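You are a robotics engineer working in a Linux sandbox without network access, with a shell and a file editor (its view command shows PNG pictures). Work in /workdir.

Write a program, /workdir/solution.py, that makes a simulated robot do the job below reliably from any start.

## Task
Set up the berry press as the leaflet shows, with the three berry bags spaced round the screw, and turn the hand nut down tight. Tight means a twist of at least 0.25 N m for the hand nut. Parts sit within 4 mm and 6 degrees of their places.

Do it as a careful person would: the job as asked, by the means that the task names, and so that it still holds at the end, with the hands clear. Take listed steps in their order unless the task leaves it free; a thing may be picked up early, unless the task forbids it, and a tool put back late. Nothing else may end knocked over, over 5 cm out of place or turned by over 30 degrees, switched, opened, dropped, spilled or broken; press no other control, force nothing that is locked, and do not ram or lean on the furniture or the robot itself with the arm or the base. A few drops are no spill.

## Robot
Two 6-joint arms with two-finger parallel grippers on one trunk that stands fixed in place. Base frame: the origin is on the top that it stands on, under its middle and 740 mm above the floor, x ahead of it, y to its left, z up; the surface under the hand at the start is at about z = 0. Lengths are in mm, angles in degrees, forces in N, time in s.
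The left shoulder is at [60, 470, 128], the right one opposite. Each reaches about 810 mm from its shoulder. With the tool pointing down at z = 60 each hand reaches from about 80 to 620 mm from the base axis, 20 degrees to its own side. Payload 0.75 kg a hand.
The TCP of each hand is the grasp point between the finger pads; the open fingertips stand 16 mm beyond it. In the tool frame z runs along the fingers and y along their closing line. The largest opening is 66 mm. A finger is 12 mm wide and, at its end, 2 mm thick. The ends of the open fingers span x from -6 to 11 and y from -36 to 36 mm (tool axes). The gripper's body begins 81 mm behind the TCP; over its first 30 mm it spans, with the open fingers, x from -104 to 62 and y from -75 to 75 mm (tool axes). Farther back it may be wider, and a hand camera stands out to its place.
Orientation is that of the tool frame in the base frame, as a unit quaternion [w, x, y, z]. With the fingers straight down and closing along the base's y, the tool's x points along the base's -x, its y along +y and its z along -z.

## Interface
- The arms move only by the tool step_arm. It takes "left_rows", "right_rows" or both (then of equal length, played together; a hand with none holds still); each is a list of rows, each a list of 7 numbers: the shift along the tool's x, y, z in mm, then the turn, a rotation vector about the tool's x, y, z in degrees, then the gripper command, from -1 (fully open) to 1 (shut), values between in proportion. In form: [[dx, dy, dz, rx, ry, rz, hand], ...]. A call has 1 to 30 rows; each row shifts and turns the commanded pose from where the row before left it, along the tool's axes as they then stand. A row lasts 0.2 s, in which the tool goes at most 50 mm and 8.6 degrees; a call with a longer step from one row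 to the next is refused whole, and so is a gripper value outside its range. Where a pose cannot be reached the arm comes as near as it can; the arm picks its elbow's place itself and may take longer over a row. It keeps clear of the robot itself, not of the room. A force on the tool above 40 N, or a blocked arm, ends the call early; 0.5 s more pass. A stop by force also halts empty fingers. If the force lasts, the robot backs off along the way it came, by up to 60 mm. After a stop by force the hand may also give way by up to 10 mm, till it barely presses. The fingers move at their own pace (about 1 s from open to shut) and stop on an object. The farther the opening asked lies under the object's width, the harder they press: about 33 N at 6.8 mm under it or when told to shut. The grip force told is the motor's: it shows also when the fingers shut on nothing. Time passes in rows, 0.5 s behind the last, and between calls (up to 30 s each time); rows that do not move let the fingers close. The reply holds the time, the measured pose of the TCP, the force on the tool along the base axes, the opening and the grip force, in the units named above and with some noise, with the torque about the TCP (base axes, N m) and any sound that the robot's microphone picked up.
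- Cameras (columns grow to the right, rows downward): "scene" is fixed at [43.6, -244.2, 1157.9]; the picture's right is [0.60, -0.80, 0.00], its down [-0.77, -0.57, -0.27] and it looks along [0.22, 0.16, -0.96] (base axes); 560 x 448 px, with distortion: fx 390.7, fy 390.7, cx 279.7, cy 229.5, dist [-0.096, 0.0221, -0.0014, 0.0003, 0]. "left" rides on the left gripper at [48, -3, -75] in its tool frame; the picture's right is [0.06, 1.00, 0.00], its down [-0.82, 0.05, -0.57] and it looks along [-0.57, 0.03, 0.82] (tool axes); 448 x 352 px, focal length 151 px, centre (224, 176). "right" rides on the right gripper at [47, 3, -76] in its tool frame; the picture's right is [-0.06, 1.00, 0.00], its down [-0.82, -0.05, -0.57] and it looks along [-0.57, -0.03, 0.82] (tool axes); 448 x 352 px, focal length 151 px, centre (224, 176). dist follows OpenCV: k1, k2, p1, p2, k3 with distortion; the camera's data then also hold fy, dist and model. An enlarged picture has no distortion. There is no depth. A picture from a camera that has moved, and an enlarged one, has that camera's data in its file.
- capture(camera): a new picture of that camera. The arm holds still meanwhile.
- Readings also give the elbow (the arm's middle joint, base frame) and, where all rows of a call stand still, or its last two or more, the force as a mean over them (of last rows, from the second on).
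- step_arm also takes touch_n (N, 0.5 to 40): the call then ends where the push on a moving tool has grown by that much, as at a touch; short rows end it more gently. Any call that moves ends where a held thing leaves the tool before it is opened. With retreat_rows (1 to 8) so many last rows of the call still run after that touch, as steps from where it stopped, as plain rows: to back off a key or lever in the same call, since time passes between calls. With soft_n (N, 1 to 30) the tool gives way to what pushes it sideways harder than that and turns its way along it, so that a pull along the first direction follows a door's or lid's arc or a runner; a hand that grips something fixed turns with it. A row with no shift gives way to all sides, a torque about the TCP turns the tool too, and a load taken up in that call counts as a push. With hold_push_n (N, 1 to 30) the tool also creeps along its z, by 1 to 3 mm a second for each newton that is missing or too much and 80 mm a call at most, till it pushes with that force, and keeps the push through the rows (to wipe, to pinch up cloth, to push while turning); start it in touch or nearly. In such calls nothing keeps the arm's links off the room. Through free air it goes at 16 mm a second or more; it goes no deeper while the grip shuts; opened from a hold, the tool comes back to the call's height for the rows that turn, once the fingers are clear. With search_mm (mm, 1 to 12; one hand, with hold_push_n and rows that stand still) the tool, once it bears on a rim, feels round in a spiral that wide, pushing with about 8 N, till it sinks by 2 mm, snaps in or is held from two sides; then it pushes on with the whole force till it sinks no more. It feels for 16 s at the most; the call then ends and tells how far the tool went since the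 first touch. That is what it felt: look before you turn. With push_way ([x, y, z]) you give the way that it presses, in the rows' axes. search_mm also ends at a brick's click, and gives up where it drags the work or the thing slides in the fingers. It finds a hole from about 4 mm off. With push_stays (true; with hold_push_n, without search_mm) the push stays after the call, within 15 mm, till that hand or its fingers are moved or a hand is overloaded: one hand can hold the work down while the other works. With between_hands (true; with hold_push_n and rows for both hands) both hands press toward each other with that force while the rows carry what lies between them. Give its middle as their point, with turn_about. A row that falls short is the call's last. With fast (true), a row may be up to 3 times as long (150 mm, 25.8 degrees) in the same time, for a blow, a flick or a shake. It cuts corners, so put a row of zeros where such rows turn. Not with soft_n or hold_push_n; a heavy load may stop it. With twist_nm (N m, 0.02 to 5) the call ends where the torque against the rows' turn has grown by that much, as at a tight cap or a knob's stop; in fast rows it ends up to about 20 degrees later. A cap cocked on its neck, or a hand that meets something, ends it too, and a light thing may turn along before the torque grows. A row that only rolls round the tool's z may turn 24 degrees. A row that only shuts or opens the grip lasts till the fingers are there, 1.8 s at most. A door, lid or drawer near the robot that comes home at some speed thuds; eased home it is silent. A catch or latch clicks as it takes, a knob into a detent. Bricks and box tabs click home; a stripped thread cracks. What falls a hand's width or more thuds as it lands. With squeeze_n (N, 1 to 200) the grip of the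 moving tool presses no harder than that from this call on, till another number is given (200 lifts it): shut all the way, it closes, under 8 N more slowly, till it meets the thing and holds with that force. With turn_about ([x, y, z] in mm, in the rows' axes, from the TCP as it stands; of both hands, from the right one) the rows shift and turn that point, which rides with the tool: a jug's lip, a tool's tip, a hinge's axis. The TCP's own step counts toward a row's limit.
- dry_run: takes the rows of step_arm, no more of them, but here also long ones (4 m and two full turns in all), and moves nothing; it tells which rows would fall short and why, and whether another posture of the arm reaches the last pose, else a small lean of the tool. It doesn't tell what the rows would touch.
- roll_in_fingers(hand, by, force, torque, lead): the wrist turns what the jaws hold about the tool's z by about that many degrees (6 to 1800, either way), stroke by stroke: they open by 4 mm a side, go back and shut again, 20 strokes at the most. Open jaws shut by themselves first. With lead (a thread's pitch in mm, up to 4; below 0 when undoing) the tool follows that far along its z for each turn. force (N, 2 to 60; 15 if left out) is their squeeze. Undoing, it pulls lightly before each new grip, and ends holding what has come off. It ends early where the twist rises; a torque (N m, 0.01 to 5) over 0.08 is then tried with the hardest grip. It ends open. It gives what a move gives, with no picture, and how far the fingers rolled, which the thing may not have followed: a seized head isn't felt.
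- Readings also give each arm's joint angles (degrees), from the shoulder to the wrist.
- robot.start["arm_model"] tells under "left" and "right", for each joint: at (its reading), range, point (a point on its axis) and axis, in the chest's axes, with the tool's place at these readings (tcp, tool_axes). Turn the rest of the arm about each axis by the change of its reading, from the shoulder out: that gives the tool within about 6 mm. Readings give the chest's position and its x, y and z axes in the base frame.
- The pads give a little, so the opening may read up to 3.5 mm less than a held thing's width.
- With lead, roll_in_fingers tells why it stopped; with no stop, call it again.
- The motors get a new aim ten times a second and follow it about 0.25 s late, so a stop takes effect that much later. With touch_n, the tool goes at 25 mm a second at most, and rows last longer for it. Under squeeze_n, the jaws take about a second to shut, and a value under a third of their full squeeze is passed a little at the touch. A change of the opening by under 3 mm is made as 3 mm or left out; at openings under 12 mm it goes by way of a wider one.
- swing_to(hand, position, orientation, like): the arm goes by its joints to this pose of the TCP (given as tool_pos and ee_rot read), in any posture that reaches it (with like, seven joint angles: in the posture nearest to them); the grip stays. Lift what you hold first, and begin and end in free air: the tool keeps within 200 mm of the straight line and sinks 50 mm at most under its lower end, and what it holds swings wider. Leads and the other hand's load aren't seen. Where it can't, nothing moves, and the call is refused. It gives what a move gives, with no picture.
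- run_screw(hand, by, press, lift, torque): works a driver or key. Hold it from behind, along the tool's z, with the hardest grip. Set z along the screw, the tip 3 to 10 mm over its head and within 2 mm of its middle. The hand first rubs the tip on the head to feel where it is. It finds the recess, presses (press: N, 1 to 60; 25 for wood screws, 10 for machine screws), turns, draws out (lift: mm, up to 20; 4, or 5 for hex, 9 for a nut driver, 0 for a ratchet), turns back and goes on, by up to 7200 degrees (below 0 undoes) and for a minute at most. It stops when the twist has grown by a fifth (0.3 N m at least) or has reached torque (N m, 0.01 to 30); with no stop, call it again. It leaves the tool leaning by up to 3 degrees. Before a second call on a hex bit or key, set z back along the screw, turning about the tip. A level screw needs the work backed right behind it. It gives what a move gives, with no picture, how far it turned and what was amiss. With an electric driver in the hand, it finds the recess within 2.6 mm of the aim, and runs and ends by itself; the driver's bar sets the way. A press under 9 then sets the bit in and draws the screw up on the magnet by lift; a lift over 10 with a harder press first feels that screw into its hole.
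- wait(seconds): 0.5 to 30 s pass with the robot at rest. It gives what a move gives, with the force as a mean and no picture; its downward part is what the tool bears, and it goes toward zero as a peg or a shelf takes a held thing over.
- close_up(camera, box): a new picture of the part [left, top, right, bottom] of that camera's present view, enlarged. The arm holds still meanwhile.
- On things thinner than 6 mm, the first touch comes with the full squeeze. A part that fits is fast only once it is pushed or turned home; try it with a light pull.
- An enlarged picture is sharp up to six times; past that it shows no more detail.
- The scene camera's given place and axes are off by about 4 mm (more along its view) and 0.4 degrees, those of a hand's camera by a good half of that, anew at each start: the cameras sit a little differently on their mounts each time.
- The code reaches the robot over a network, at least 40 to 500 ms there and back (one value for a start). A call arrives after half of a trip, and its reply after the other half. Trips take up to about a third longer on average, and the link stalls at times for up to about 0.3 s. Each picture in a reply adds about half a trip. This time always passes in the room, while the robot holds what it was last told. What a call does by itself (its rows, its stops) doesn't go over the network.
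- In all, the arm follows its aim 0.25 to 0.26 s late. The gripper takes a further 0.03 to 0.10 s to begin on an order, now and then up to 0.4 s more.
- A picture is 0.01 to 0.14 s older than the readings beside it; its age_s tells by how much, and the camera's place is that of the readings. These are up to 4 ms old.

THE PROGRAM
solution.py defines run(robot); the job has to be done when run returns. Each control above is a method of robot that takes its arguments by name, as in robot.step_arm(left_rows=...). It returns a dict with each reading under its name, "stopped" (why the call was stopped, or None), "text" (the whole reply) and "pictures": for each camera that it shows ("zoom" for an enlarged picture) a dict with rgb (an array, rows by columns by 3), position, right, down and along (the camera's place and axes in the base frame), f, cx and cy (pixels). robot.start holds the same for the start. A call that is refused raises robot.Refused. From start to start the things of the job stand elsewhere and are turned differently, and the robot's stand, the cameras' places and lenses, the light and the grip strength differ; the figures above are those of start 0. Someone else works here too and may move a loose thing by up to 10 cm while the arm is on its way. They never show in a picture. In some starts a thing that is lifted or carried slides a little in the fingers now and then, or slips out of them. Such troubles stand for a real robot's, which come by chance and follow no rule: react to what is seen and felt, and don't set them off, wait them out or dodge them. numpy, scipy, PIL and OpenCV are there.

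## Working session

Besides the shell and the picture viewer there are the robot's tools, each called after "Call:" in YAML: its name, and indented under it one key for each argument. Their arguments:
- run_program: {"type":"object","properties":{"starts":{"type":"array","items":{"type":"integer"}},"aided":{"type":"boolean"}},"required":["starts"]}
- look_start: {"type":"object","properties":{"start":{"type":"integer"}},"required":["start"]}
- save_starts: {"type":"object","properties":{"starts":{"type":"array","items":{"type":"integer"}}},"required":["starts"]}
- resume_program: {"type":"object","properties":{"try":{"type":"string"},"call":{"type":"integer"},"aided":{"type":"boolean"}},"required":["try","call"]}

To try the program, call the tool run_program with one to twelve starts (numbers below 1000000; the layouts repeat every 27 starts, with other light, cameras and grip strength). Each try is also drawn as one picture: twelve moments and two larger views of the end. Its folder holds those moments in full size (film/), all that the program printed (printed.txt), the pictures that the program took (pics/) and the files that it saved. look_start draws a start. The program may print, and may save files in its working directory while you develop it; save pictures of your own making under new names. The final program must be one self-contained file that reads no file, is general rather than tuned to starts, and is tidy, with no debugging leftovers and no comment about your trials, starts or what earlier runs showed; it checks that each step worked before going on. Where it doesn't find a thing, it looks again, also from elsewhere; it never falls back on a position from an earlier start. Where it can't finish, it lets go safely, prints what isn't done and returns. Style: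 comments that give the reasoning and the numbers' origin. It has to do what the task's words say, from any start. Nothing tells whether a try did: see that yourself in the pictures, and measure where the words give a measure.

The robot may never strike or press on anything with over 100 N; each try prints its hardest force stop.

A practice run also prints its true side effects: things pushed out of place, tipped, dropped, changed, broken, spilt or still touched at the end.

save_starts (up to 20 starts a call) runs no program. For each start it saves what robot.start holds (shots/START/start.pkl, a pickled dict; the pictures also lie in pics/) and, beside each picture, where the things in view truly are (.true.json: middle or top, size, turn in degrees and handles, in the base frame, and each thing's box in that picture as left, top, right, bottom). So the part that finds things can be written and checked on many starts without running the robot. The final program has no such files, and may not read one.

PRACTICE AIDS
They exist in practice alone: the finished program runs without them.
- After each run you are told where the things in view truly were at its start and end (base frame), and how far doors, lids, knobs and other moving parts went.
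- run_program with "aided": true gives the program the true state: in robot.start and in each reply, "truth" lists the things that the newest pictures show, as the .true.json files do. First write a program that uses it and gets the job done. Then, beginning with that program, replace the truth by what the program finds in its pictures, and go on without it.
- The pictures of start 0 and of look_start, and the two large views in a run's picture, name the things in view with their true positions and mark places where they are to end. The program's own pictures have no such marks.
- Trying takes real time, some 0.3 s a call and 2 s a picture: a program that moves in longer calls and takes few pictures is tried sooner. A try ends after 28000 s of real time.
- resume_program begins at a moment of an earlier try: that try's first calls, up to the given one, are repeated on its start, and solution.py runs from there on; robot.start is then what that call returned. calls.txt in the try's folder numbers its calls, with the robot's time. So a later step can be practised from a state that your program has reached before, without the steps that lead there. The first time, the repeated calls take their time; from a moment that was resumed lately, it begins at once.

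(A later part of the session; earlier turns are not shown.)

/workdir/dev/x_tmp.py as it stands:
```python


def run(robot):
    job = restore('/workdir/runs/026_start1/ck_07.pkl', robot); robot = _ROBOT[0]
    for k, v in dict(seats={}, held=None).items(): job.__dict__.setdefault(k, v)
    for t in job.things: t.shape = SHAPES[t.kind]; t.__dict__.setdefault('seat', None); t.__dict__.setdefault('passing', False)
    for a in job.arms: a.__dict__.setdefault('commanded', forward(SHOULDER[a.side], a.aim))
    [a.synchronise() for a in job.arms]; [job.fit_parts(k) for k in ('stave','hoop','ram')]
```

```bash
cd /workdir; cat src/f_calib.py src/g_survey.py; cat dev/lg.py dev/show.py dev/mk.sh
```

```text
# ---------------------------------------------------------------- calibration

# Until the table has been surveyed, the arms stay above the screw and before the leaflet.
UNSURVEYED = [Solid(box((-100, 130), (-700, 700), (0, 112))), Solid(box((130, 800), (-700, 700), (0, 175))),
              Solid(box((560, 800), (-400, 620), (0, 290)))] + walls()
PLATFORM = at(z=PAN_TOP)


# Shoulder, elbow and wrist angles from which a hand's camera overlooks the table from about 400 mm
# up: near its own base, farther out, and farther out with the camera turned to look back.
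OVERLOOKS = {'near': (-20, 86, 0, 117, 0), 'far': (-14, 88, 0, 88, 0), 'back': (12, 56, 0, 110, 160)}


def overlook(side, kind, inward):
    """Such a posture, swung by `inward` degrees from straight ahead toward the other arm."""
    return np.r_[inward if side == 'right' else -inward, OVERLOOKS[kind]].astype(float)


def sighting(arm, point, distance, azimuth, tilt, roll, off_axis):
    """The tool pose that has a point in view `off_axis` degrees from the fingers' direction. Up to
    25 degrees the view is free; beyond that it is the wedge between the fingers."""
    ahead = arm.mount[:3, 3] + distance * np.array([-np.sin(off_axis * DEG), 0, np.cos(off_axis * DEG)])
    return at(*point) @ rz(azimuth) @ ry(180 - tilt) @ rz(roll) @ at(*-ahead)


class Calibration:
    """The readings are off by degrees, but nearly all of that is a fixed offset in each joint, in the
    camera's mount and in the arm's base. The pan's sockets make a good target: each picture of them tells where
    the camera truly is, and from many the offsets and the pan's own place follow together."""

    def __init__(self, arms):
        self.arms, self.sightings, self.pan = list(arms), [], None
        self.red_spouts = np.zeros((2, 10))
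        joints, mount, shoulder = [0.5, 1, 1, 3, 3, 3], [2.5] * 3 + [0.3] * 3, [4, 4, 1.5, 0.4, 0.4]
        self.spread = np.r_[(joints + mount + shoulder) * len(self.arms), 200, 200, 90]
        self.values = np.zeros(len(self.spread))

    def add(self, arm, view, pan_pose):
        if self.pan is None:
            self.pan = self.first = at(*pan_pose[:2, 3]) @ rz(bearing(pan_pose[:, 0]))
        pan_pose = pan_pose @ rz(36 * round(wrap(bearing(self.pan[:, 0]) - bearing(pan_pose[:, 0])) / 36))
        self.sightings.append((arm, view.reading, inv(view.pose) @ pan_pose @ PLATFORM))
        red = redness(view.smooth())
        for k in range(10):
            points = carry(pan_pose @ rz(36 * k), box((110, 118), (-6, 0, 6), (35,)))
            u, v = view.project(points[view.shows(points)]).round().astype(int).T
            self.red_spouts[:, k] += red[v, u].sum(), len(u)
        self.solve()

    def spout(self):
        """The pan's pose with x along the spout: the one place beside the rim that is red from all sides."""
        return self.pan @ rz(36 * np.argmax(self.red_spouts[0] / (self.red_spouts[1] + 6)))

    def _adopt(self, values):
        for arm, own in zip(self.arms, values[:-3].reshape(len(self.arms), -1)):
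            arm.offset, arm.mount = own[:6], arm.told_mount @ from_step(own[6:12])
            arm.shoulder = SHOULDER[arm.side] @ from_step(np.r_[own[12:], 0])
        self.pan = self.first @ at(*values[-3:-1]) @ rz(values[-1])

    def misses(self):
        back = inv(self.pan @ PLATFORM)
        return np.array([to_step(back @ forward(arm.shoulder, reading + arm.offset) @ arm.mount @ seen)
                         for arm, reading, seen in self.sightings])

    def solve(self):
        def residuals(values):
            self._adopt(values)
            misses = (self.misses() / [0.4, 0.4, 0.7, 0.2, 0.2, 0.15]).ravel()     # what a good fit leaves
            return np.r_[misses / (1 + (misses / 3) ** 2) ** 0.25, values / self.spread]
        self.values = least_squares(residuals, self.values, x_scale=self.spread.clip(max=10), max_nfev=25, ftol=1e-4).x
        self._adopt(self.values)


def match_pan(view, guess, reach, yaws=(0,), depths=(0,)):
    """The pan's pose in one picture and the share of its edge points met. It is tried from several
    yaws and distances and, as the sockets alone tell little about a tilt, from several tilts."""
    away = unit(guess[:3, 3] - view.pose[:3, 3])
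    guesses = [at(*away * depth) @ guess @ rz(yaw) for yaw in yaws for depth in depths]
    best = guess, 0.0
    for _ in range(3):
        for pose in slide(SHAPES['pan'], guesses, view, reach)[:3]:
            for reaches in ((5, 3, 3), (2, 1.5, 1, 1)):
                pose, share, count = fit(SHAPES['pan'], pose, [view], [15] * 3 + [4] * 3, reaches)
            if count > 120 and share > best[1]:
                best = pose, share
            if best[1] > 0.85:
                return best
        tilts = itertools.product(np.arange(-7.5, 8, 2.5), repeat=2)
        guesses, reach = [best[0] @ PLATFORM @ rx(a) @ ry(b) @ inv(PLATFORM) for a, b in tilts], 12
    return best


def sighting_postures(arm, middle, count):
    """Random postures clear of the table in which the camera looks steeply down on a place."""
    space, found = Space(arm, UNSURVEYED), []
    towards = bearing(middle - arm.shoulder[:3, 3])
    choices = np.random.default_rng(1).uniform([210, -90, -15, -165], [360, 90, 60, 165], (count, 4))
    for distance, azimuth, tilt, roll in choices:
        pose = sighting(arm, [*middle[:2], 60], distance, towards + azimuth, tilt, roll, 22)
        q, steepness = inverse(arm.shoulder, pose), unit(carry(pose, arm.mount[:3, 3]) - middle)[2]
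        if steepness > 0.75 and q[4] > 25 and space.free(q, 35):
            found.append((steepness, q))
    return found


def find_pan(arm):
    """The largest red patch on the table is the pan. Its sockets give the yaw but for tenths of a turn."""
    for kind, inward in (('far', 57), ('far', 42), ('back', 70)):
        arm.follow(Space(arm, UNSURVEYED).route(arm.q, overlook(arm.side, kind, inward)))
        wide = arm.look_box([0, 0, *arm.wide['rgb'].shape[1::-1]])
        table = np.mgrid[100:560:4, -320:320:4, 30:31].reshape(3, 115, 160).transpose(1, 2, 0)
        red = cv2.remap(redness(wide.smooth()), np.float32(wide.project(table)), None, cv2.INTER_LINEAR)
        red = cv2.GaussianBlur(red, (0, 0), 15)
        middle = table[np.unravel_index(red.argmax(), red.shape)]
        postures = sighting_postures(arm, middle, 300) if red.max() > 0.3 else []
        if not postures:
            continue
        above = max(postures, key=lambda pair: pair[0] - abs(pair[1] - arm.q).max() / 600)[1]
        arm.follow(Space(arm, UNSURVEYED).route(arm.q, above))
        view = arm.look(middle, 165)
        pose, share = match_pan(view, at(*middle[:2]), 65, range(0, 36, 6), (0, -14, 14, -28, 28))
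        log('first', arm.side, middle, red.max(), above, 'share %.2f' % share, to_step(pose)); keep('first', view, pose)  #DBG
        if share > 0.7:
            return view, pose
    raise Trouble('the pan was not found')


def calibration_postures(arm, pan, count):
    """Postures that show the pan and differ as much as they can in every joint."""
    found = np.array([q for _, q in sighting_postures(arm, pan[:3, 3], 1500)])
    chosen = [arm.q]
    for _ in range(count):
        apart = norm((found[:, None] - chosen) / (found.std(0) + 5), axis=2).min(1)
        chosen.append(found[apart.argmax()])
    return sorted(chosen[1:], key=lambda q: q[5] * np.sign(-arm.q[5]))


def calibrate(calibration, arm):
    calibration.add(arm, *find_pan(arm))
    good = 0
    for q in calibration_postures(arm, calibration.pan, 10):
        try:
            path = Space(arm, UNSURVEYED).route(arm.q, q)
        except Trouble:
            continue
        arm.follow(path)
        view = arm.look(carry(calibration.pan, [0, 0, 60]), 125 if good > 1 else 145)
        pose, share = match_pan(view, calibration.pan, 12) if good > 2 else match_pan(view, calibration.pan, 45, (0, -4, 4), (0, -12, 12))
        log('cal', arm.side, q, 'share %.2f' % share, to_step(inv(calibration.pan) @ pose)); keep('cal', view, pose)  #DBG
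        if share > 0.7:
            calibration.add(arm, view, pose)
            good += 1
    if good < 5:
        raise Trouble(f'the {arm.side} camera saw the pan too seldom to calibrate its arm')


# ---------------------------------------------------------------- finding the parts

def features(view, solids):
    """Per pixel: what an edge there would mean if it were level (cos and sin of twice its bearing)
    or upright, how pink and how grey it is, and last how much the pixel counts."""
    image = view.smooth()
    gx, gy = (cv2.Sobel(image, -1, *order) / 8 for order in ((1, 0), (0, 1)))
    power = (gx * gx + gy * gy).sum(2)
    angle = np.arctan2(2 * (gx * gy).sum(2), (gx * gx - gy * gy).sum(2)) / 2
    u, v = np.meshgrid(*((np.arange(size) - centre) / view.f for size, centre in zip(view.size, view.centre)))
    rays = unit(np.dstack([u, v, np.ones_like(u)]) @ view.pose[:3, :3].T)
    # An edge in the picture stands for a plane through the camera; these are the planes' normals.
    x, y, z = np.moveaxis(unit(np.dstack([np.cos(angle), np.sin(angle), -u * np.cos(angle) - v * np.sin(angle)]) @ view.pose[:3, :3].T), 2, 0)
    edges = np.dstack([(y * y - x * x) / (1 - z * z), -2 * x * y / (1 - z * z), 1 - 2 * z * z / (1.001 - rays[..., 2] ** 2)])
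    edges = np.float32(edges * (power / (power + 3.0 ** 2))[..., None])
    edges = cv2.GaussianBlur(edges, (0, 0), 1.2) - cv2.blur(edges, (21, 21))
    pink, grey = pinkness(image), greyness(image)
    coarse = rays[2::4, 2::4]
    table = view.pose[:3, 3] + coarse * view.pose[2, 3] / (-coarse[..., 2:]).clip(min=0.05)
    seen = view.shows(table.reshape(-1, 3), others=solids).reshape(table.shape[:2])
    weight = cv2.resize(cv2.erode(np.float32(seen), np.ones((3, 3))), view.size) * (-rays[..., 2] - 0.3).clip(0, 0.5) * 2
    return np.float32(np.dstack([edges, pink, grey, np.ones_like(pink)]) * weight[..., None])


class Volume:
    """The features of many pictures, laid onto level planes over the table and averaged. A real edge
    falls on the same cell from all sides, so even a stave of the table's own colour stands out."""
    LEVELS = np.array([1, 8, 15, 23, 33, 45, 56, 67, 78, 90, 102, 108])
    CELL, CORNER, CELLS, RIM = 2, np.array([-130, -700]), (480, 700), 120

    def __init__(self, views, solids):
        sums = np.zeros((len(self.LEVELS), *self.CELLS, 6), np.float32)
        for view in views:
            layers = features(view, solids)
            lens = np.array([[view.f, 0, view.centre[0]], [0, view.f, view.centre[1]], [0, 0, 1]]) @ inv(view.pose)[:3]
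            for total, z in zip(sums, self.LEVELS):
                cells = np.array([[0, self.CELL, self.CORNER[0]], [self.CELL, 0, self.CORNER[1]], [0, 0, z], [0, 0, 1]])
                total += cv2.warpPerspective(layers, lens @ cells, self.CELLS[::-1], flags=cv2.INTER_LINEAR | cv2.WARP_INVERSE_MAP)
        self.layers = np.pad(np.moveaxis(sums[..., :5] / (sums[..., 5:] + 1.5), 3, 1), [(0, 0)] * 2 + [(self.RIM, self.RIM)] * 2)

    def match(self, shape, pose):
        """How well a part in this attitude fits, for every place on the table."""
        edges = shape.edges[::len(shape.edges) // 130 + 1]
        x, y, z = (edges[:, 3:] @ pose[:3, :3].T).T
        marks = [(point, layer, weight / len(edges)) for layer, weights in enumerate((x * x - y * y, 2 * x * y, z * z))
                 for point, weight in zip(edges[:, :3], weights) if abs(weight) > 0.3]
        score = np.zeros(self.CELLS, np.float32)
        for point, layer, weight in marks + [(tint[:3], int(tint[3]), tint[4]) for tint in shape.tints]:
            point = carry(pose, point)
            i, j = (point[:2] / self.CELL).round().astype(int) + self.RIM
            cells = self.layers[abs(self.LEVELS - point[2]).argmin(), layer, i:i + self.CELLS[0], j:j + self.CELLS[1]]
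            cv2.scaleAdd(cells, weight, score, score)
        return score

    def peaks(self, kind, attitudes, count, others):
        """The likeliest poses that other things leave room for, with their scores."""
        best, which = np.zeros(self.CELLS, np.float32), np.zeros(self.CELLS, int)
        for k, attitude in enumerate(attitudes):
            score = self.match(SHAPES[kind], attitude)
            which[score > best] = k
            best = np.maximum(best, score)
        cells = np.argwhere((best == cv2.dilate(best, np.ones((9, 9)))) & (best > 0))
        peaks = ((best[i, j], at(*self.CORNER + [i * self.CELL, j * self.CELL]) @ attitudes[which[i, j]])
                 for i, j in cells[np.argsort(-best[tuple(cells.T)])[:100]])
        return list(itertools.islice((peak for peak in peaks if possible(Thing(kind, peak[1]), others)), count))


def turns(period, step, attitude=np.eye(4)):
    return [rz(yaw) @ attitude for yaw in np.arange(-period / 2, period / 2, step)]


# Big and plain things first: what has been found is no longer mistaken for something else.
ATTITUDES = {'leaflet': turns(50, 2.5), 'rack': turns(180, 4), 'plate': turns(1, 1), 'ram': turns(1, 1),
             'hoop': turns(180, 6), 'nut': turns(90, 7.5), 'bag': turns(1, 1), 'stave': turns(180, 10)}
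# A stave may also lie flat, on edge, or with its tenon up on another one; a bag on its side.
FALLEN = {'stave': [turns(360, 7.5, at(z=z) @ tip @ at(z=-54))
                    for z, tip in ((7, ry(90)), (16.5, rx(90)), (18, ry(77)), (25, ry(69)))],
          'bag': [turns(180, 30, at(z=21.8) @ ry(90) @ at(z=-25))]}
ON_TABLE, ANYHOW = [6, 6, 1, 0.2, 0.2, 6], [6, 6, 4, 6, 6, 6]
TABLE = Solid(box((-110, 770), (-590, 690), (-50, 300)))
SURE, DOUBTFUL = 0.62, 0.36     # real parts meet 0.7 to 0.95 of their edge points, the wood's grain 0.2 to 0.45


def solids_of(things):
    return [solid for thing in things for solid in thing.solids]


def possible(thing, others):
    """Whether a thing could be there: on the table, and not in the room that another takes up."""
    for other in others:
        for a, b in ((thing, other), (other, thing)) if norm(thing.middle - other.middle) < 300 else ():
            points = carry(a.pose, a.shape.edges[:, :3])
            if np.any([solid.distance(points) < -2 for solid in b.solids], 0).mean() > 0.03:
                return False
    return TABLE.distance(thing.pose[:3, 3]) < 0 and all(solid.distance(thing.middle) > 0 for solid in POST + BASES)


def weigh(kind, score, pose, views, others):
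    """Fits a guess in the pictures that show it best. Returns how sure it is, and the thing."""
    shape, solids = SHAPES[kind], solids_of(others) + POST + BASES
    if not possible(Thing(kind, pose), others):
        return 0.0, None
    middle = carry(pose, shape.middle)
    near = sorted((view for view in views if view.shows(middle[None])[0]), key=lambda view: norm(view.pose[:3, 3] - middle))[:9]
    near.sort(key=lambda view: -len(view.outline(shape, pose, solids)[0]) * view.f / norm(view.pose[:3, 3] - middle))
    pose, share, _ = fit(shape, pose, near[:5], ON_TABLE if lean(pose) < 5 else ANYHOW, (4, 3, 2, 1.5), solids, at(*middle))
    # The lumpy bags and the leaflet are told by their colour: they score over 1.1, all else under 0.9.
    # The black nut and the shiny hoop show fewer of their edges than the wooden parts do.
    sureness = {'bag': 0.6 * score, 'leaflet': 0.65 * score, 'nut': share + 0.1, 'hoop': share + 0.1}
    return sureness.get(kind, share), Thing(kind, pose)


def identify(views, known, wanted):
    """Finds so many things of each kind. Also returns the places that need a closer look."""
    found, doubts = [], []
    for fallen in (False, True):
        if len(found) == sum(wanted.values()):
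            break
        # The leaflet isn't masked, as it stands behind the others.
        volume = Volume(views, solids_of(thing for thing in known + found if thing.kind != 'leaflet') + POST + BASES)
        for kind in ATTITUDES:
            missing = wanted[kind] - sum(thing.kind == kind for thing in found)
            if not missing:
                continue
            peaks = [peak for attitudes in [ATTITUDES[kind]] + FALLEN.get(kind, []) * fallen
                     for peak in volume.peaks(kind, attitudes, missing + (4 if kind == 'stave' else 1), known + found)]
            queue = [(weigh(kind, *peak, views, known + found)[0], peak) for peak in peaks]
            while missing and queue:
                # Each find may hide or explain the next, so the best is weighed again in its turn.
                queue.sort(key=lambda entry: entry[0])
                before, peak = queue.pop()
                sureness, thing = weigh(kind, *peak, views, known + found)
                if queue and sureness < min(before, queue[-1][0]) - 0.02:
                    queue.append((sureness, peak))
                elif sureness > SURE:
                    found.append(thing)
                    missing -= 1
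                    if lean(thing.pose) > 5 or sureness < 0.68:
                        doubts.append((1, thing.middle))
                    log('  found', kind, '%.2f %.2f' % (peak[0], sureness), thing.middle, 'lean %.0f' % lean(thing.pose)) if lean(thing.pose) > 5 or sureness < 0.7 else 0  #DBG
                elif sureness > DOUBTFUL and fallen:
                    doubts.append((sureness, thing.middle))
    return found, [place for _, place in sorted(doubts, key=lambda doubt: -doubt[0])]


TOUR = [('back', 75), ('back', 20), ('back', -10), ('far', 5), ('far', 35), ('far', 60),
        ('near', 95), ('near', 70), ('near', 45), ('near', 22), ('near', 2), ('near', -17)]
TILES = [[x, y, x + 190, y + 149] for x, y in ((38, 0), (220, 0), (129, 95))]      # beside and between the fingers


def tour(arm, shift=0):
    """Pictures of this arm's half of the table from all round."""
    views = []
    for kind, inward in TOUR:
        arm.follow(Space(arm, UNSURVEYED).route(arm.q, overlook(arm.side, kind, inward + shift)))
        views += [arm.look_box(tile) for tile in TILES]
    return views


def closer_looks(arm, point):
    """Up to three pictures of a place, from near by and from different sides."""
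    postures, views = [q for _, q in sighting_postures(arm, point, 400)], []
    sides = np.array([unit(carry(forward(arm.shoulder, q), arm.mount[:3, 3]) - point) for q in postures])
    merit = np.array([-abs(q - arm.q).max() / 1000 for q in postures])
    apart = np.full(len(postures), 0.6)
    for _ in range(min(3, len(postures))):
        best = (merit + apart).argmax()
        apart = np.minimum(apart, norm(sides - sides[best], axis=1))
        arm.follow(Space(arm, UNSURVEYED).route(arm.q, postures[best]))
        views.append(arm.look(point, 110))
    return views
import sys,re,glob
f=glob.glob('/workdir/runs/%s*/log.txt'%sys.argv[1])[0]; out=''; n=0
for l in open(f):
    h,t=l.split('] ',1); t=re.sub(r'(\d\.\d)\d(?=[ \]])',r'\1',t.strip()) if 'miss' in t or 'entry' in t or 'seated' in t else t.strip()
    t=re.sub(r'\s+',' ',t).replace('[ ','[').replace(' ]',']')
    if t.startswith('miss'): n+=1; last=t; continue
    if n: out+=' %dx%s'%(n,last[4:]); n=0
    out+=('\n'+h+'] ' if not l.split('] ',1)[1].startswith(' ') and 'CHECK' not in t else ' | ')+t
print(out)
from lib import *
import sys
run=sys.argv[1]; tags=sys.argv[2].split(','); sl=eval('slice(%s)'%sys.argv[3]) if len(sys.argv)>3 else slice(None); sc=float(sys.argv[4]) if len(sys.argv)>4 else 0.6
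K=[k for k in kept('../runs/'+run) if k[0] in tags][sl]
sheet([label(cv2.resize(overlay(v,[(SHAPES[e[0]],e[1])],2),None,fx=sc/2,fy=sc/2,interpolation=cv2.INTER_AREA),'%s %d'%(t,c)) for t,c,v,e in K],int(1100/448/sc))
#!/bin/bash
# mk.sh RUN CK 'code' : builds a solution that resumes from a checkpoint
cd /workdir
cat > dev/x_tmp.py <<EOF


def run(robot):
    job = restore('/workdir/runs/$1/ck_$2.pkl', robot); robot = _ROBOT[0]
    for k, v in dict(seats={}, held=None).items(): job.__dict__.setdefault(k, v)
    for t in job.things: t.shape = SHAPES[t.kind]; t.__dict__.setdefault('seat', None); t.__dict__.setdefault('passing', False)
    for a in job.arms: a.__dict__.setdefault('commanded', forward(SHOULDER[a.side], a.aim))
    $3
EOF
./build.sh dev/x_tmp.py; grep "CHECKPOINT $2" runs/$1/log.txt
```

```bash
cd /workdir/dev; (python3 t_plan.py 023_start1 023_start29 0 3 4 5 6 7 8 9 > /tmp/p1.txt 2>&1 &) ; timeout 560 python3 t_plan.py 10 11 12 13 14 15 16 17 18 19 > /tmp/p2.txt 2>&1; sleep 10; cat /tmp/p1.txt /tmp/p2.txt
```

```text
023_start1 [352.   3.] |pl r0t35:13 |ba lTt0:2> l2t20:2 lTt0:2> r1t20:2 l0t20:2 |st l5t30:3 r3t10:3 r4t20:4 l2t30:4 l0t0:3 l7t0:3 l6t10:3 l1t10:2 l9t0:1 l8t0:1 |ho r0t0:11 |ra r0t20:2 |nu l0t28:4 9/3s
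023_start29 [394.  26.] |pl r0t35:12 |ba l1t20:3 l2t20:2 r0t60:10 |st l7n45:9 l5n45:6 l3t20:6 l8t0:2> r1t10:2 l8t0:9> r0t10:5 l8t0:9> r2t30:8 l9t20:2 l4t10:2 l6t0:2 FAIL[8] |ho r0t0:14 |ra r0t30:3 |nu l0t28:4 5/1s
0 [297. -88.] |pl r0t35:13 |ba r1t30:3 l2t20:2 l0t20:2 |st l0t10:5 r3t20:5 r4t30:9 l5t45:5 r2t30:4 l1t20:6 l6t20:4 l7t10:4 l9t0:2 l8t0:2 |ho r0t0:11 |ra r0t0:0 |nu r0t0:0 3/0s
3 [335.  84.] |pl r0t35:13 |ba r1t45:5 l2t20:2 l0t20:3 |st l3t20:6 l4t30:5 l0t0:3 l7t0:3 l6t0:1 l5t0:1 l2t0:1 l1t0:1 l8t0:1 l9t0:1 |ho r0t20:16 |ra r0t30:4 |nu l0t0:1 3/1s
4 [327.  -5.] |pl r0t35:13 |ba l2t20:2 r1t20:2 l0t20:3 |st r3t10:3 l4t75:13 l2t30:5 l0t0:3 l5t20:3 l7t0:3 l6t0:3 l1t10:2 l9t0:1 l8t0:1 |ho r0t0:11 |ra r0t10:2 |nu r0t21:4 4/1s
5 [345.  16.] |pl r0t35:13 |ba l2t20:2 r0t20:2 lTt0:2> r1t20:2 |st l9t0:4> r4t10:4 l1t10:4> r3t0:3 l2t30:4 l0t0:3 l5t20:3 l7t0:3 l6t0:2 l1t10:2 l9t0:1 l8t0:1 |ho r0t0:11 |ra r0t20:2 |nu l0t21:3 8/3s
6 [340.   0.] |pl r0t35:13 |ba r1t-30:5 l2t20:2 l0t20:3 |st l9t0:3> r4t10:3 l9t0:4> r3t10:4 l2t30:4 l5t30:4 l0t0:3 l7t0:3 l6t10:3 l1t10:3 l9t0:1 lTn45:7> l8t0:1 |ho r0t0:11 |ra r0t20:2 |nu l0t28:4 6/1s
7 [291. -48.] |pl r0t35:13 |ba r1t20:2 l0t20:2 l2t20:2 |st r3n45:6 r4t20:5 r2t45:5 l0t10:4 l5t30:4 l1t20:3 l7t0:3 l6t10:3 l9t0:1 lTn60:14> l8t0:1 |ho r0t0:11 |ra r0t0:0 |nu r0t0:1 5/1s
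8 [293.  46.] |pl r0t35:13 |ba l2t20:2 r1t45:5 l0t20:2 |st l7n60:13 l3t60:12 l4t30:4 l0t0:3 l2t10:1 l6t0:1 l5t0:1 l1t0:1 l9t0:1 l8t0:1 |ho r0t0:11 |ra r0t20:2 |nu l0t0:1 4/1s
9 [360.  -4.] |pl r0t35:13 |ba r1t20:2 l0t20:2 l2t20:3 |st l5t30:3 r0t0:3 r3t30:6 l9t0:2> r2t10:2 l9t0:3> r4t10:3 l1t20:3 l7t0:3 l6t10:3 l9t0:1 l8t0:1 |ho r0t0:11 |ra r0t20:2 |nu r0t28:5 5/1s
10 [ 340. -100.] |pl r0t35:13 |ba l2t20:3 r1t20:2 r0t20:2 |st l7t20:5 r0t10:5 r4t45:8 l9t20:4> r5t0:1 r3t45:10 l9t20:4> r1t0:1 l9t20:4> r8t0:1 l9t20:5> r2t0:1 l6t30:9 l9t-20:7 |ho r0t0:11 |ra r0t0:0 |nu r0t0:1 6/1s
11 [340.   0.] |pl r0t35:13 |ba r1t20:2 l2t20:2 l0t20:3 |st l7n60:14 r3n45:6 r4t20:7 l2t30:4 l5t20:4 l0t0:3 l6t10:3 l1t10:4 l9t0:0 l8t20:6 |ho r0t0:11 |ra r0t20:2 |nu l0t28:4 4/1s
12 [340. 100.] |pl r0t35:12 |ba l1t10:6 l2t20:3 l0t20:3 |st l3t10:5 l4t20:3 l0t0:3 l7t0:3 l6t0:1 l5t0:1 l2t0:1 l1t0:1 l8t0:1 lTt90:13> l9t0:1 |ho r0t20:18 |ra r0t40:4 |nu l0t0:1 4/1s
13 [340. 100.] |pl r0t35:13 |ba r1t20:3 l2t20:2 l0t20:3 |st l0n90:16 l3t10:5 l4t20:3 l7t0:3 l6t0:1 l5t0:1 l2t0:1 l1t0:1 l8t0:1 l9t0:1 |ho r0t20:18 |ra r0t40:4 |nu l0t0:1 3/1s
14 [ 335. -125.] |pl r0t35:13 |ba l2t30:3 r1t20:3 r0t20:4 |st r7t0:3 r0t0:3 r3n45:6 r4t30:8 r5t30:8 l9t30:5> r2t0:1 l9t30:6> r8t0:1 l9t30:11> r1t0:1 l9t30:10 l6t30:9 |ho r0t0:11 |ra r0t0:0 |nu r0t0:1 6/1s
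15 [273.  46.] |pl r0t35:13 |ba l1t10:9 l0t20:3 l2t20:4 |st r3t20:5 l4t20:3 l0t0:3 l7t0:3 l2t10:1 l6t0:1 l5t0:1 l1t0:1 l8t30:4 r9t30:13 |ho r0t0:11 |ra r0t20:2 |nu l0t0:3 3/1s
16 [340.   0.] |pl r0t35:13 |ba r1t20:2 l2t20:3 l0t20:3 |st r4t45:9 l9t0:4> r3t10:3 l2t30:4 l5t30:4 l0t0:3 l7t0:3 l6t10:3 l1t10:2 l9t0:1 l8t0:1 |ho r0t0:11 |ra r0t20:2 |nu l0t28:4 4/1s
17 [ 338. -106.] |pl r0t35:13 |ba l2t20:3 r1t20:2 l0t30:4 |st r7t10:4 r0n45:6 r4t-30:7 l9t20:4> r5t0:1 l9t20:4> r1t0:1 l9t20:4> r2t0:1 l9t20:4> r8t0:1 l9t20:7> r3t0:3 l6t30:9 l9t20:5 |ho r0t0:11 |ra r0t0:0 |nu r0t0:1 6/1s
18 [384.  15.] |pl r0t35:13 |ba r1t20:2 l2t20:2 l0t20:3 |st l9t0:4> r4t20:4 r3n90:22 l2t30:5 l5t30:4 l0t0:3 l7t0:3 l6t10:3 l1t10:2 l9t0:1 l8t0:1 |ho r0t0:11 |ra r0t30:3 |nu l0t28:5 4/1s
19 [340. -50.] |pl r0t35:13 |ba l2t20:2 lTt0:2> r1t20:2 l0t20:3 |st r3t20:5 l9t0:2> r4t0:2 l2t60:7 l5t45:5 l0t10:4 l1t20:4 l6t20:4 l7t10:3 l9t0:1 l8t0:1 |ho r0t0:11 |ra r0t10:1 |nu r0t7:2 8/3s
```

Call:
run_program:
  starts: [1,3,4,7]
  aided: true

```text
start 1: the program ran to its end; ended at 1134 s after 736 calls; force stops 0; side effects: none; picture: runs/039_start1/film.png
truly, at the start (base frame, mm): press pan middle [339.0, 1.0, 85.0], turned -90.0 degrees; drain plate middle [453.0, -380.0, 10.0], turned -4.0 degrees; berry bag middle [462.0, 475.0, 25.0], turned 123.0 degrees; berry bag middle [258.0, 254.0, 25.0], turned -110.0 degrees; berry bag middle [73.0, 215.0, 25.0], turned -111.0 degrees; stave middle [376.0, 441.0, 54.0], turned 160.0 degrees; stave middle [168.0, 190.0, 54.0], turned -101.0 degrees; stave middle [489.0, 361.0, 54.0], turned -84.0 degrees; stave middle [166.0, 142.0, 54.0], turned -2.0 degrees; stave middle [140.0, 84.0, 54.0], turned -53.0 degrees; stave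 middle [239.0, 472.0, 54.0], turned -155.0 degrees; stave middle [136.0, 257.0, 54.0], turned 125.0 degrees; stave middle [469.0, 270.0, 54.0], turned 30.0 degrees; stave middle [249.0, 182.0, 54.0], turned 44.0 degrees; stave middle [69.0, 161.0, 54.0], turned -74.0 degrees; hoop middle [187.0, -246.0, 8.0], turned -137.0 degrees
truly, at the end (base frame, mm): press pan middle [340.0, 1.0, 85.0], turned -90.0 degrees; drain plate middle [350.0, 0.0, 56.0], turned 0.0 degrees; berry bag middle [367.0, 31.0, 74.0], turned -123.0 degrees; stave middle [329.0, 64.0, 84.0], turned 108.0 degrees; stave middle [370.0, 65.0, 84.0], turned -107.0 degrees; stave middle [417.0, 1.0, 84.0], turned -180.0 degrees; stave middle [405.0, -38.0, 84.0], turned -36.0 degrees; stave middle [371.0, -63.0, 84.0], turned -71.0 degrees; stave middle [296.0, 40.0, 84.0], turned -36.0 degrees; stave middle [296.0, -39.0, 84.0], turned -144.0 degrees; stave middle [330.0, -63.0, 84.0], turned 72.0 degrees; stave middle [283.0, 0.0, 84.0], turned 0.0 degrees; stave middle [404.0, 40.0, 84.0], turned 36.0 degrees; hoop middle [350.0, 0.0, 128.0], turned -93.0 degrees; ram middle [349.0, 0.0, 127.0], turned -19.0 degrees; hand nut middle [350.0, 1.0, 167.0], turned -20.0 degrees
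Mishap: the plate is not seen where it should be.

start 3: the program ran to its end; ended at 1764 s after 1291 calls; force stops 0; side effects: none; picture: runs/039_start3/film.png
truly, at the start (base frame, mm): press pan middle [325.0, 84.0, 85.0], turned -92.0 degrees; drain plate middle [437.0, -203.0, 10.0], turned 80.0 degrees; berry bag middle [164.0, 207.0, 25.0], turned -75.0 degrees; berry bag middle [419.0, 538.0, 25.0], turned -178.0 degrees; berry bag middle [220.0, 344.0, 25.0], turned -1.0 degrees; stave middle [201.0, 271.0, 54.0], turned -176.0 degrees; stave middle [480.0, 318.0, 54.0], turned 8.0 degrees; stave middle [108.0, 290.0, 54.0], turned 93.0 degrees; stave middle [456.0, 230.0, 54.0], turned -89.0 degrees; stave middle [474.0, 458.0, 54.0], turned -88.0 degrees; stave middle [179.0, 567.0, 54.0], turned 145.0 degrees; stave middle [502.0, 147.0, 54.0], turned -87.0 degrees; stave middle [293.0, 237.0, 54.0], turned 134.0 degrees; stave middle [389.0, 227.0, 54.0], turned -70.0 degrees; stave middle [260.0, 489.0, 54.0], turned 10.0 degrees; hoop middle [224.0, -290.0, 8.0], turned -123.0 degrees
truly, at the end (base frame, mm): press pan middle [325.0, 84.0, 85.0], turned -92.0 degrees; berry bag middle [353.0, 113.0, 74.0], turned 105.0 degrees; berry bag middle [299.0, 83.0, 74.0], turned 103.0 degrees; stave middle [358.0, 147.0, 84.0], turned -110.0 degrees; stave middle [402.0, 81.0, 84.0], turned -2.0 degrees; stave middle [311.0, 21.0, 84.0], turned -110.0 degrees; stave middle [387.0, 42.0, 84.0], turned 142.0 degrees; stave middle [353.0, 20.0, 84.0], turned -73.0 degrees; stave middle [268.0, 86.0, 84.0], turned -2.0 degrees; stave middle [279.0, 46.0, 84.0], turned -146.0 degrees; stave middle [282.0, 124.0, 84.0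], turned -38.0 degrees; stave middle [391.0, 121.0, 84.0], turned -146.0 degrees; stave middle [316.0, 148.0, 84.0], turned -74.0 degrees; hoop middle [334.0, 83.0, 128.0], turned 93.0 degrees; ram middle [334.0, 83.0, 127.0], turned -76.0 degrees; hand nut middle [335.0, 84.0, 167.0], turned -20.0 degrees
Mishap: no free way for the arm.
Mishap: the left arm was stopped: stopped in row 6 (left hand): the held thing left the tool; the commanded pose is now the measured one.
Mishap: the ram has slipped in the fingers.

start 4: the program ran to its end; ended at 1193 s after 613 calls; force stops 0; side effects: none; picture: runs/039_start4/film.png
truly, at the start (base frame, mm): press pan middle [317.0, -5.0, 85.0], turned -89.0 degrees; drain plate middle [455.0, -373.0, 10.0], turned -102.0 degrees; berry bag middle [138.0, 102.0, 25.0], turned -70.0 degrees; berry bag middle [128.0, -39.0, 25.0], turned 113.0 degrees; berry bag middle [200.0, 249.0, 25.0], turned -14.0 degrees; stave middle [206.0, 325.0, 54.0], turned 103.0 degrees; stave middle [458.0, 387.0, 54.0], turned 169.0 degrees; stave middle [519.0, 420.0, 54.0], turned 155.0 degrees; stave middle [409.0, 451.0, 54.0], turned 137.0 degrees; stave middle [470.0, -88.0, 54.0], turned -113.0 degrees; stave middle [348.0, 417.0, 54.0], turned 79.0 degrees; stave middle [501.0, 334.0, 54.0], turned -163.0 degrees; stave middle [484.0, 43.0, 54.0], turned 177.0 degrees; stave middle [181.0, 397.0, 54.0], turned 23.0 degrees; stave middle [266.0, 225.0, 54.0], turned -44.0 degrees; hoop middle [157.0, -234.0, 8.0], turned -87.0 degrees
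truly, at the end (base frame, mm): press pan middle [317.0, -5.0, 85.0], turned -89.0 degrees; drain plate middle [327.0, -5.0, 56.0], turned -129.0 degrees; berry bag middle [344.0, -34.0, 74.0], turned 115.0 degrees; berry bag middle [291.0, -6.0, 74.0], turned -62.0 degrees; stave middle [381.0, 35.0, 84.0], turned 37.0 degrees; stave middle [272.0, 33.0, 84.0], turned -35.0 degrees; stave middle [393.0, -4.0, 84.0], turned 1.0 degrees; stave middle [307.0, -69.0, 84.0], turned 73.0 degrees; stave middle [348.0, -68.0, 84.0], turned -71.0 degrees; stave middle [260.0, -6.0, 84.0], turned 1.0 degrees; stave middle [347.0, 58.0, 84.0], turned -107.0 degrees; stave middle [381.0, -44.0, 84.0], turned 145.0 degrees; stave middle [306.0, 58.0, 84.0], turned -71.0 degrees; stave middle [274.0, -45.0, 84.0], turned 37.0 degrees; hoop middle [326.0, -3.0, 128.0], turned -78.0 degrees; ram middle [327.0, -4.0, 127.0], turned -73.0 degrees

start 7: the program ran to its end; ended at 1200 s after 645 calls; force stops 0; side effects: none; picture: runs/039_start7/film.png
truly, at the start (base frame, mm): press pan middle [281.0, -48.0, 85.0], turned -90.0 degrees; drain plate middle [417.0, -406.0, 10.0], turned 127.0 degrees; berry bag middle [-31.0, 188.0, 25.0], turned 82.0 degrees; berry bag middle [113.0, 96.0, 25.0], turned 98.0 degrees; berry bag middle [440.0, 394.0, 25.0], turned -130.0 degrees; stave middle [238.0, 298.0, 54.0], turned 176.0 degrees; stave middle [441.0, 15.0, 54.0], turned -3.0 degrees; stave middle [122.0, 305.0, 54.0], turned 100.0 degrees; stave middle [430.0, 208.0, 54.0], turned -24.0 degrees; stave middle [419.0, 267.0, 54.0], turned 101.0 degrees; stave middle [73.0, 195.0, 54.0], turned -56.0 degrees; stave middle [184.0, 336.0, 7.0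], turned -114.0 degrees; stave middle [390.0, 145.0, 54.0], turned -25.0 degrees; stave middle [444.0, 112.0, 54.0], turned -127.0 degrees; stave middle [175.0, 248.0, 54.0], turned 148.0 degrees; hoop middle [106.0, -292.0, 8.0], turned -6.0 degrees
truly, at the end (base frame, mm): press pan middle [280.0, -48.0, 85.0], turned -90.0 degrees; drain plate middle [291.0, -47.0, 56.0], turned -117.0 degrees; berry bag middle [310.0, -78.0, 74.0], turned 53.0 degrees; berry bag middle [254.0, -48.0, 74.0], turned -129.0 degrees; stave middle [358.0, -48.0, 84.0], turned -180.0 degrees; stave middle [345.0, -87.0, 84.0], turned -36.0 degrees; stave middle [269.0, 15.0, 84.0], turned -72.0 degrees; stave middle [236.0, -9.0, 84.0], turned 144.0 degrees; stave middle [237.0, -88.0, 84.0], turned 37.0 degrees; stave middle [312.0, -111.0, 84.0], turned -72.0 degrees; stave middle [311.0, 16.0, 84.0], turned 72.0 degrees; stave middle [270.0, -111.0, 84.0], turned -108.0 degrees; stave middle [223.0, -48.0, 84.0], turned -179.0 degrees; stave middle [345.0, -9.0, 84.0], turned -144.0 degrees; hoop middle [291.0, -46.0, 128.0], turned -96.0 degrees; ram middle [290.0, -47.0, 127.0], turned -75.0 degrees
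```

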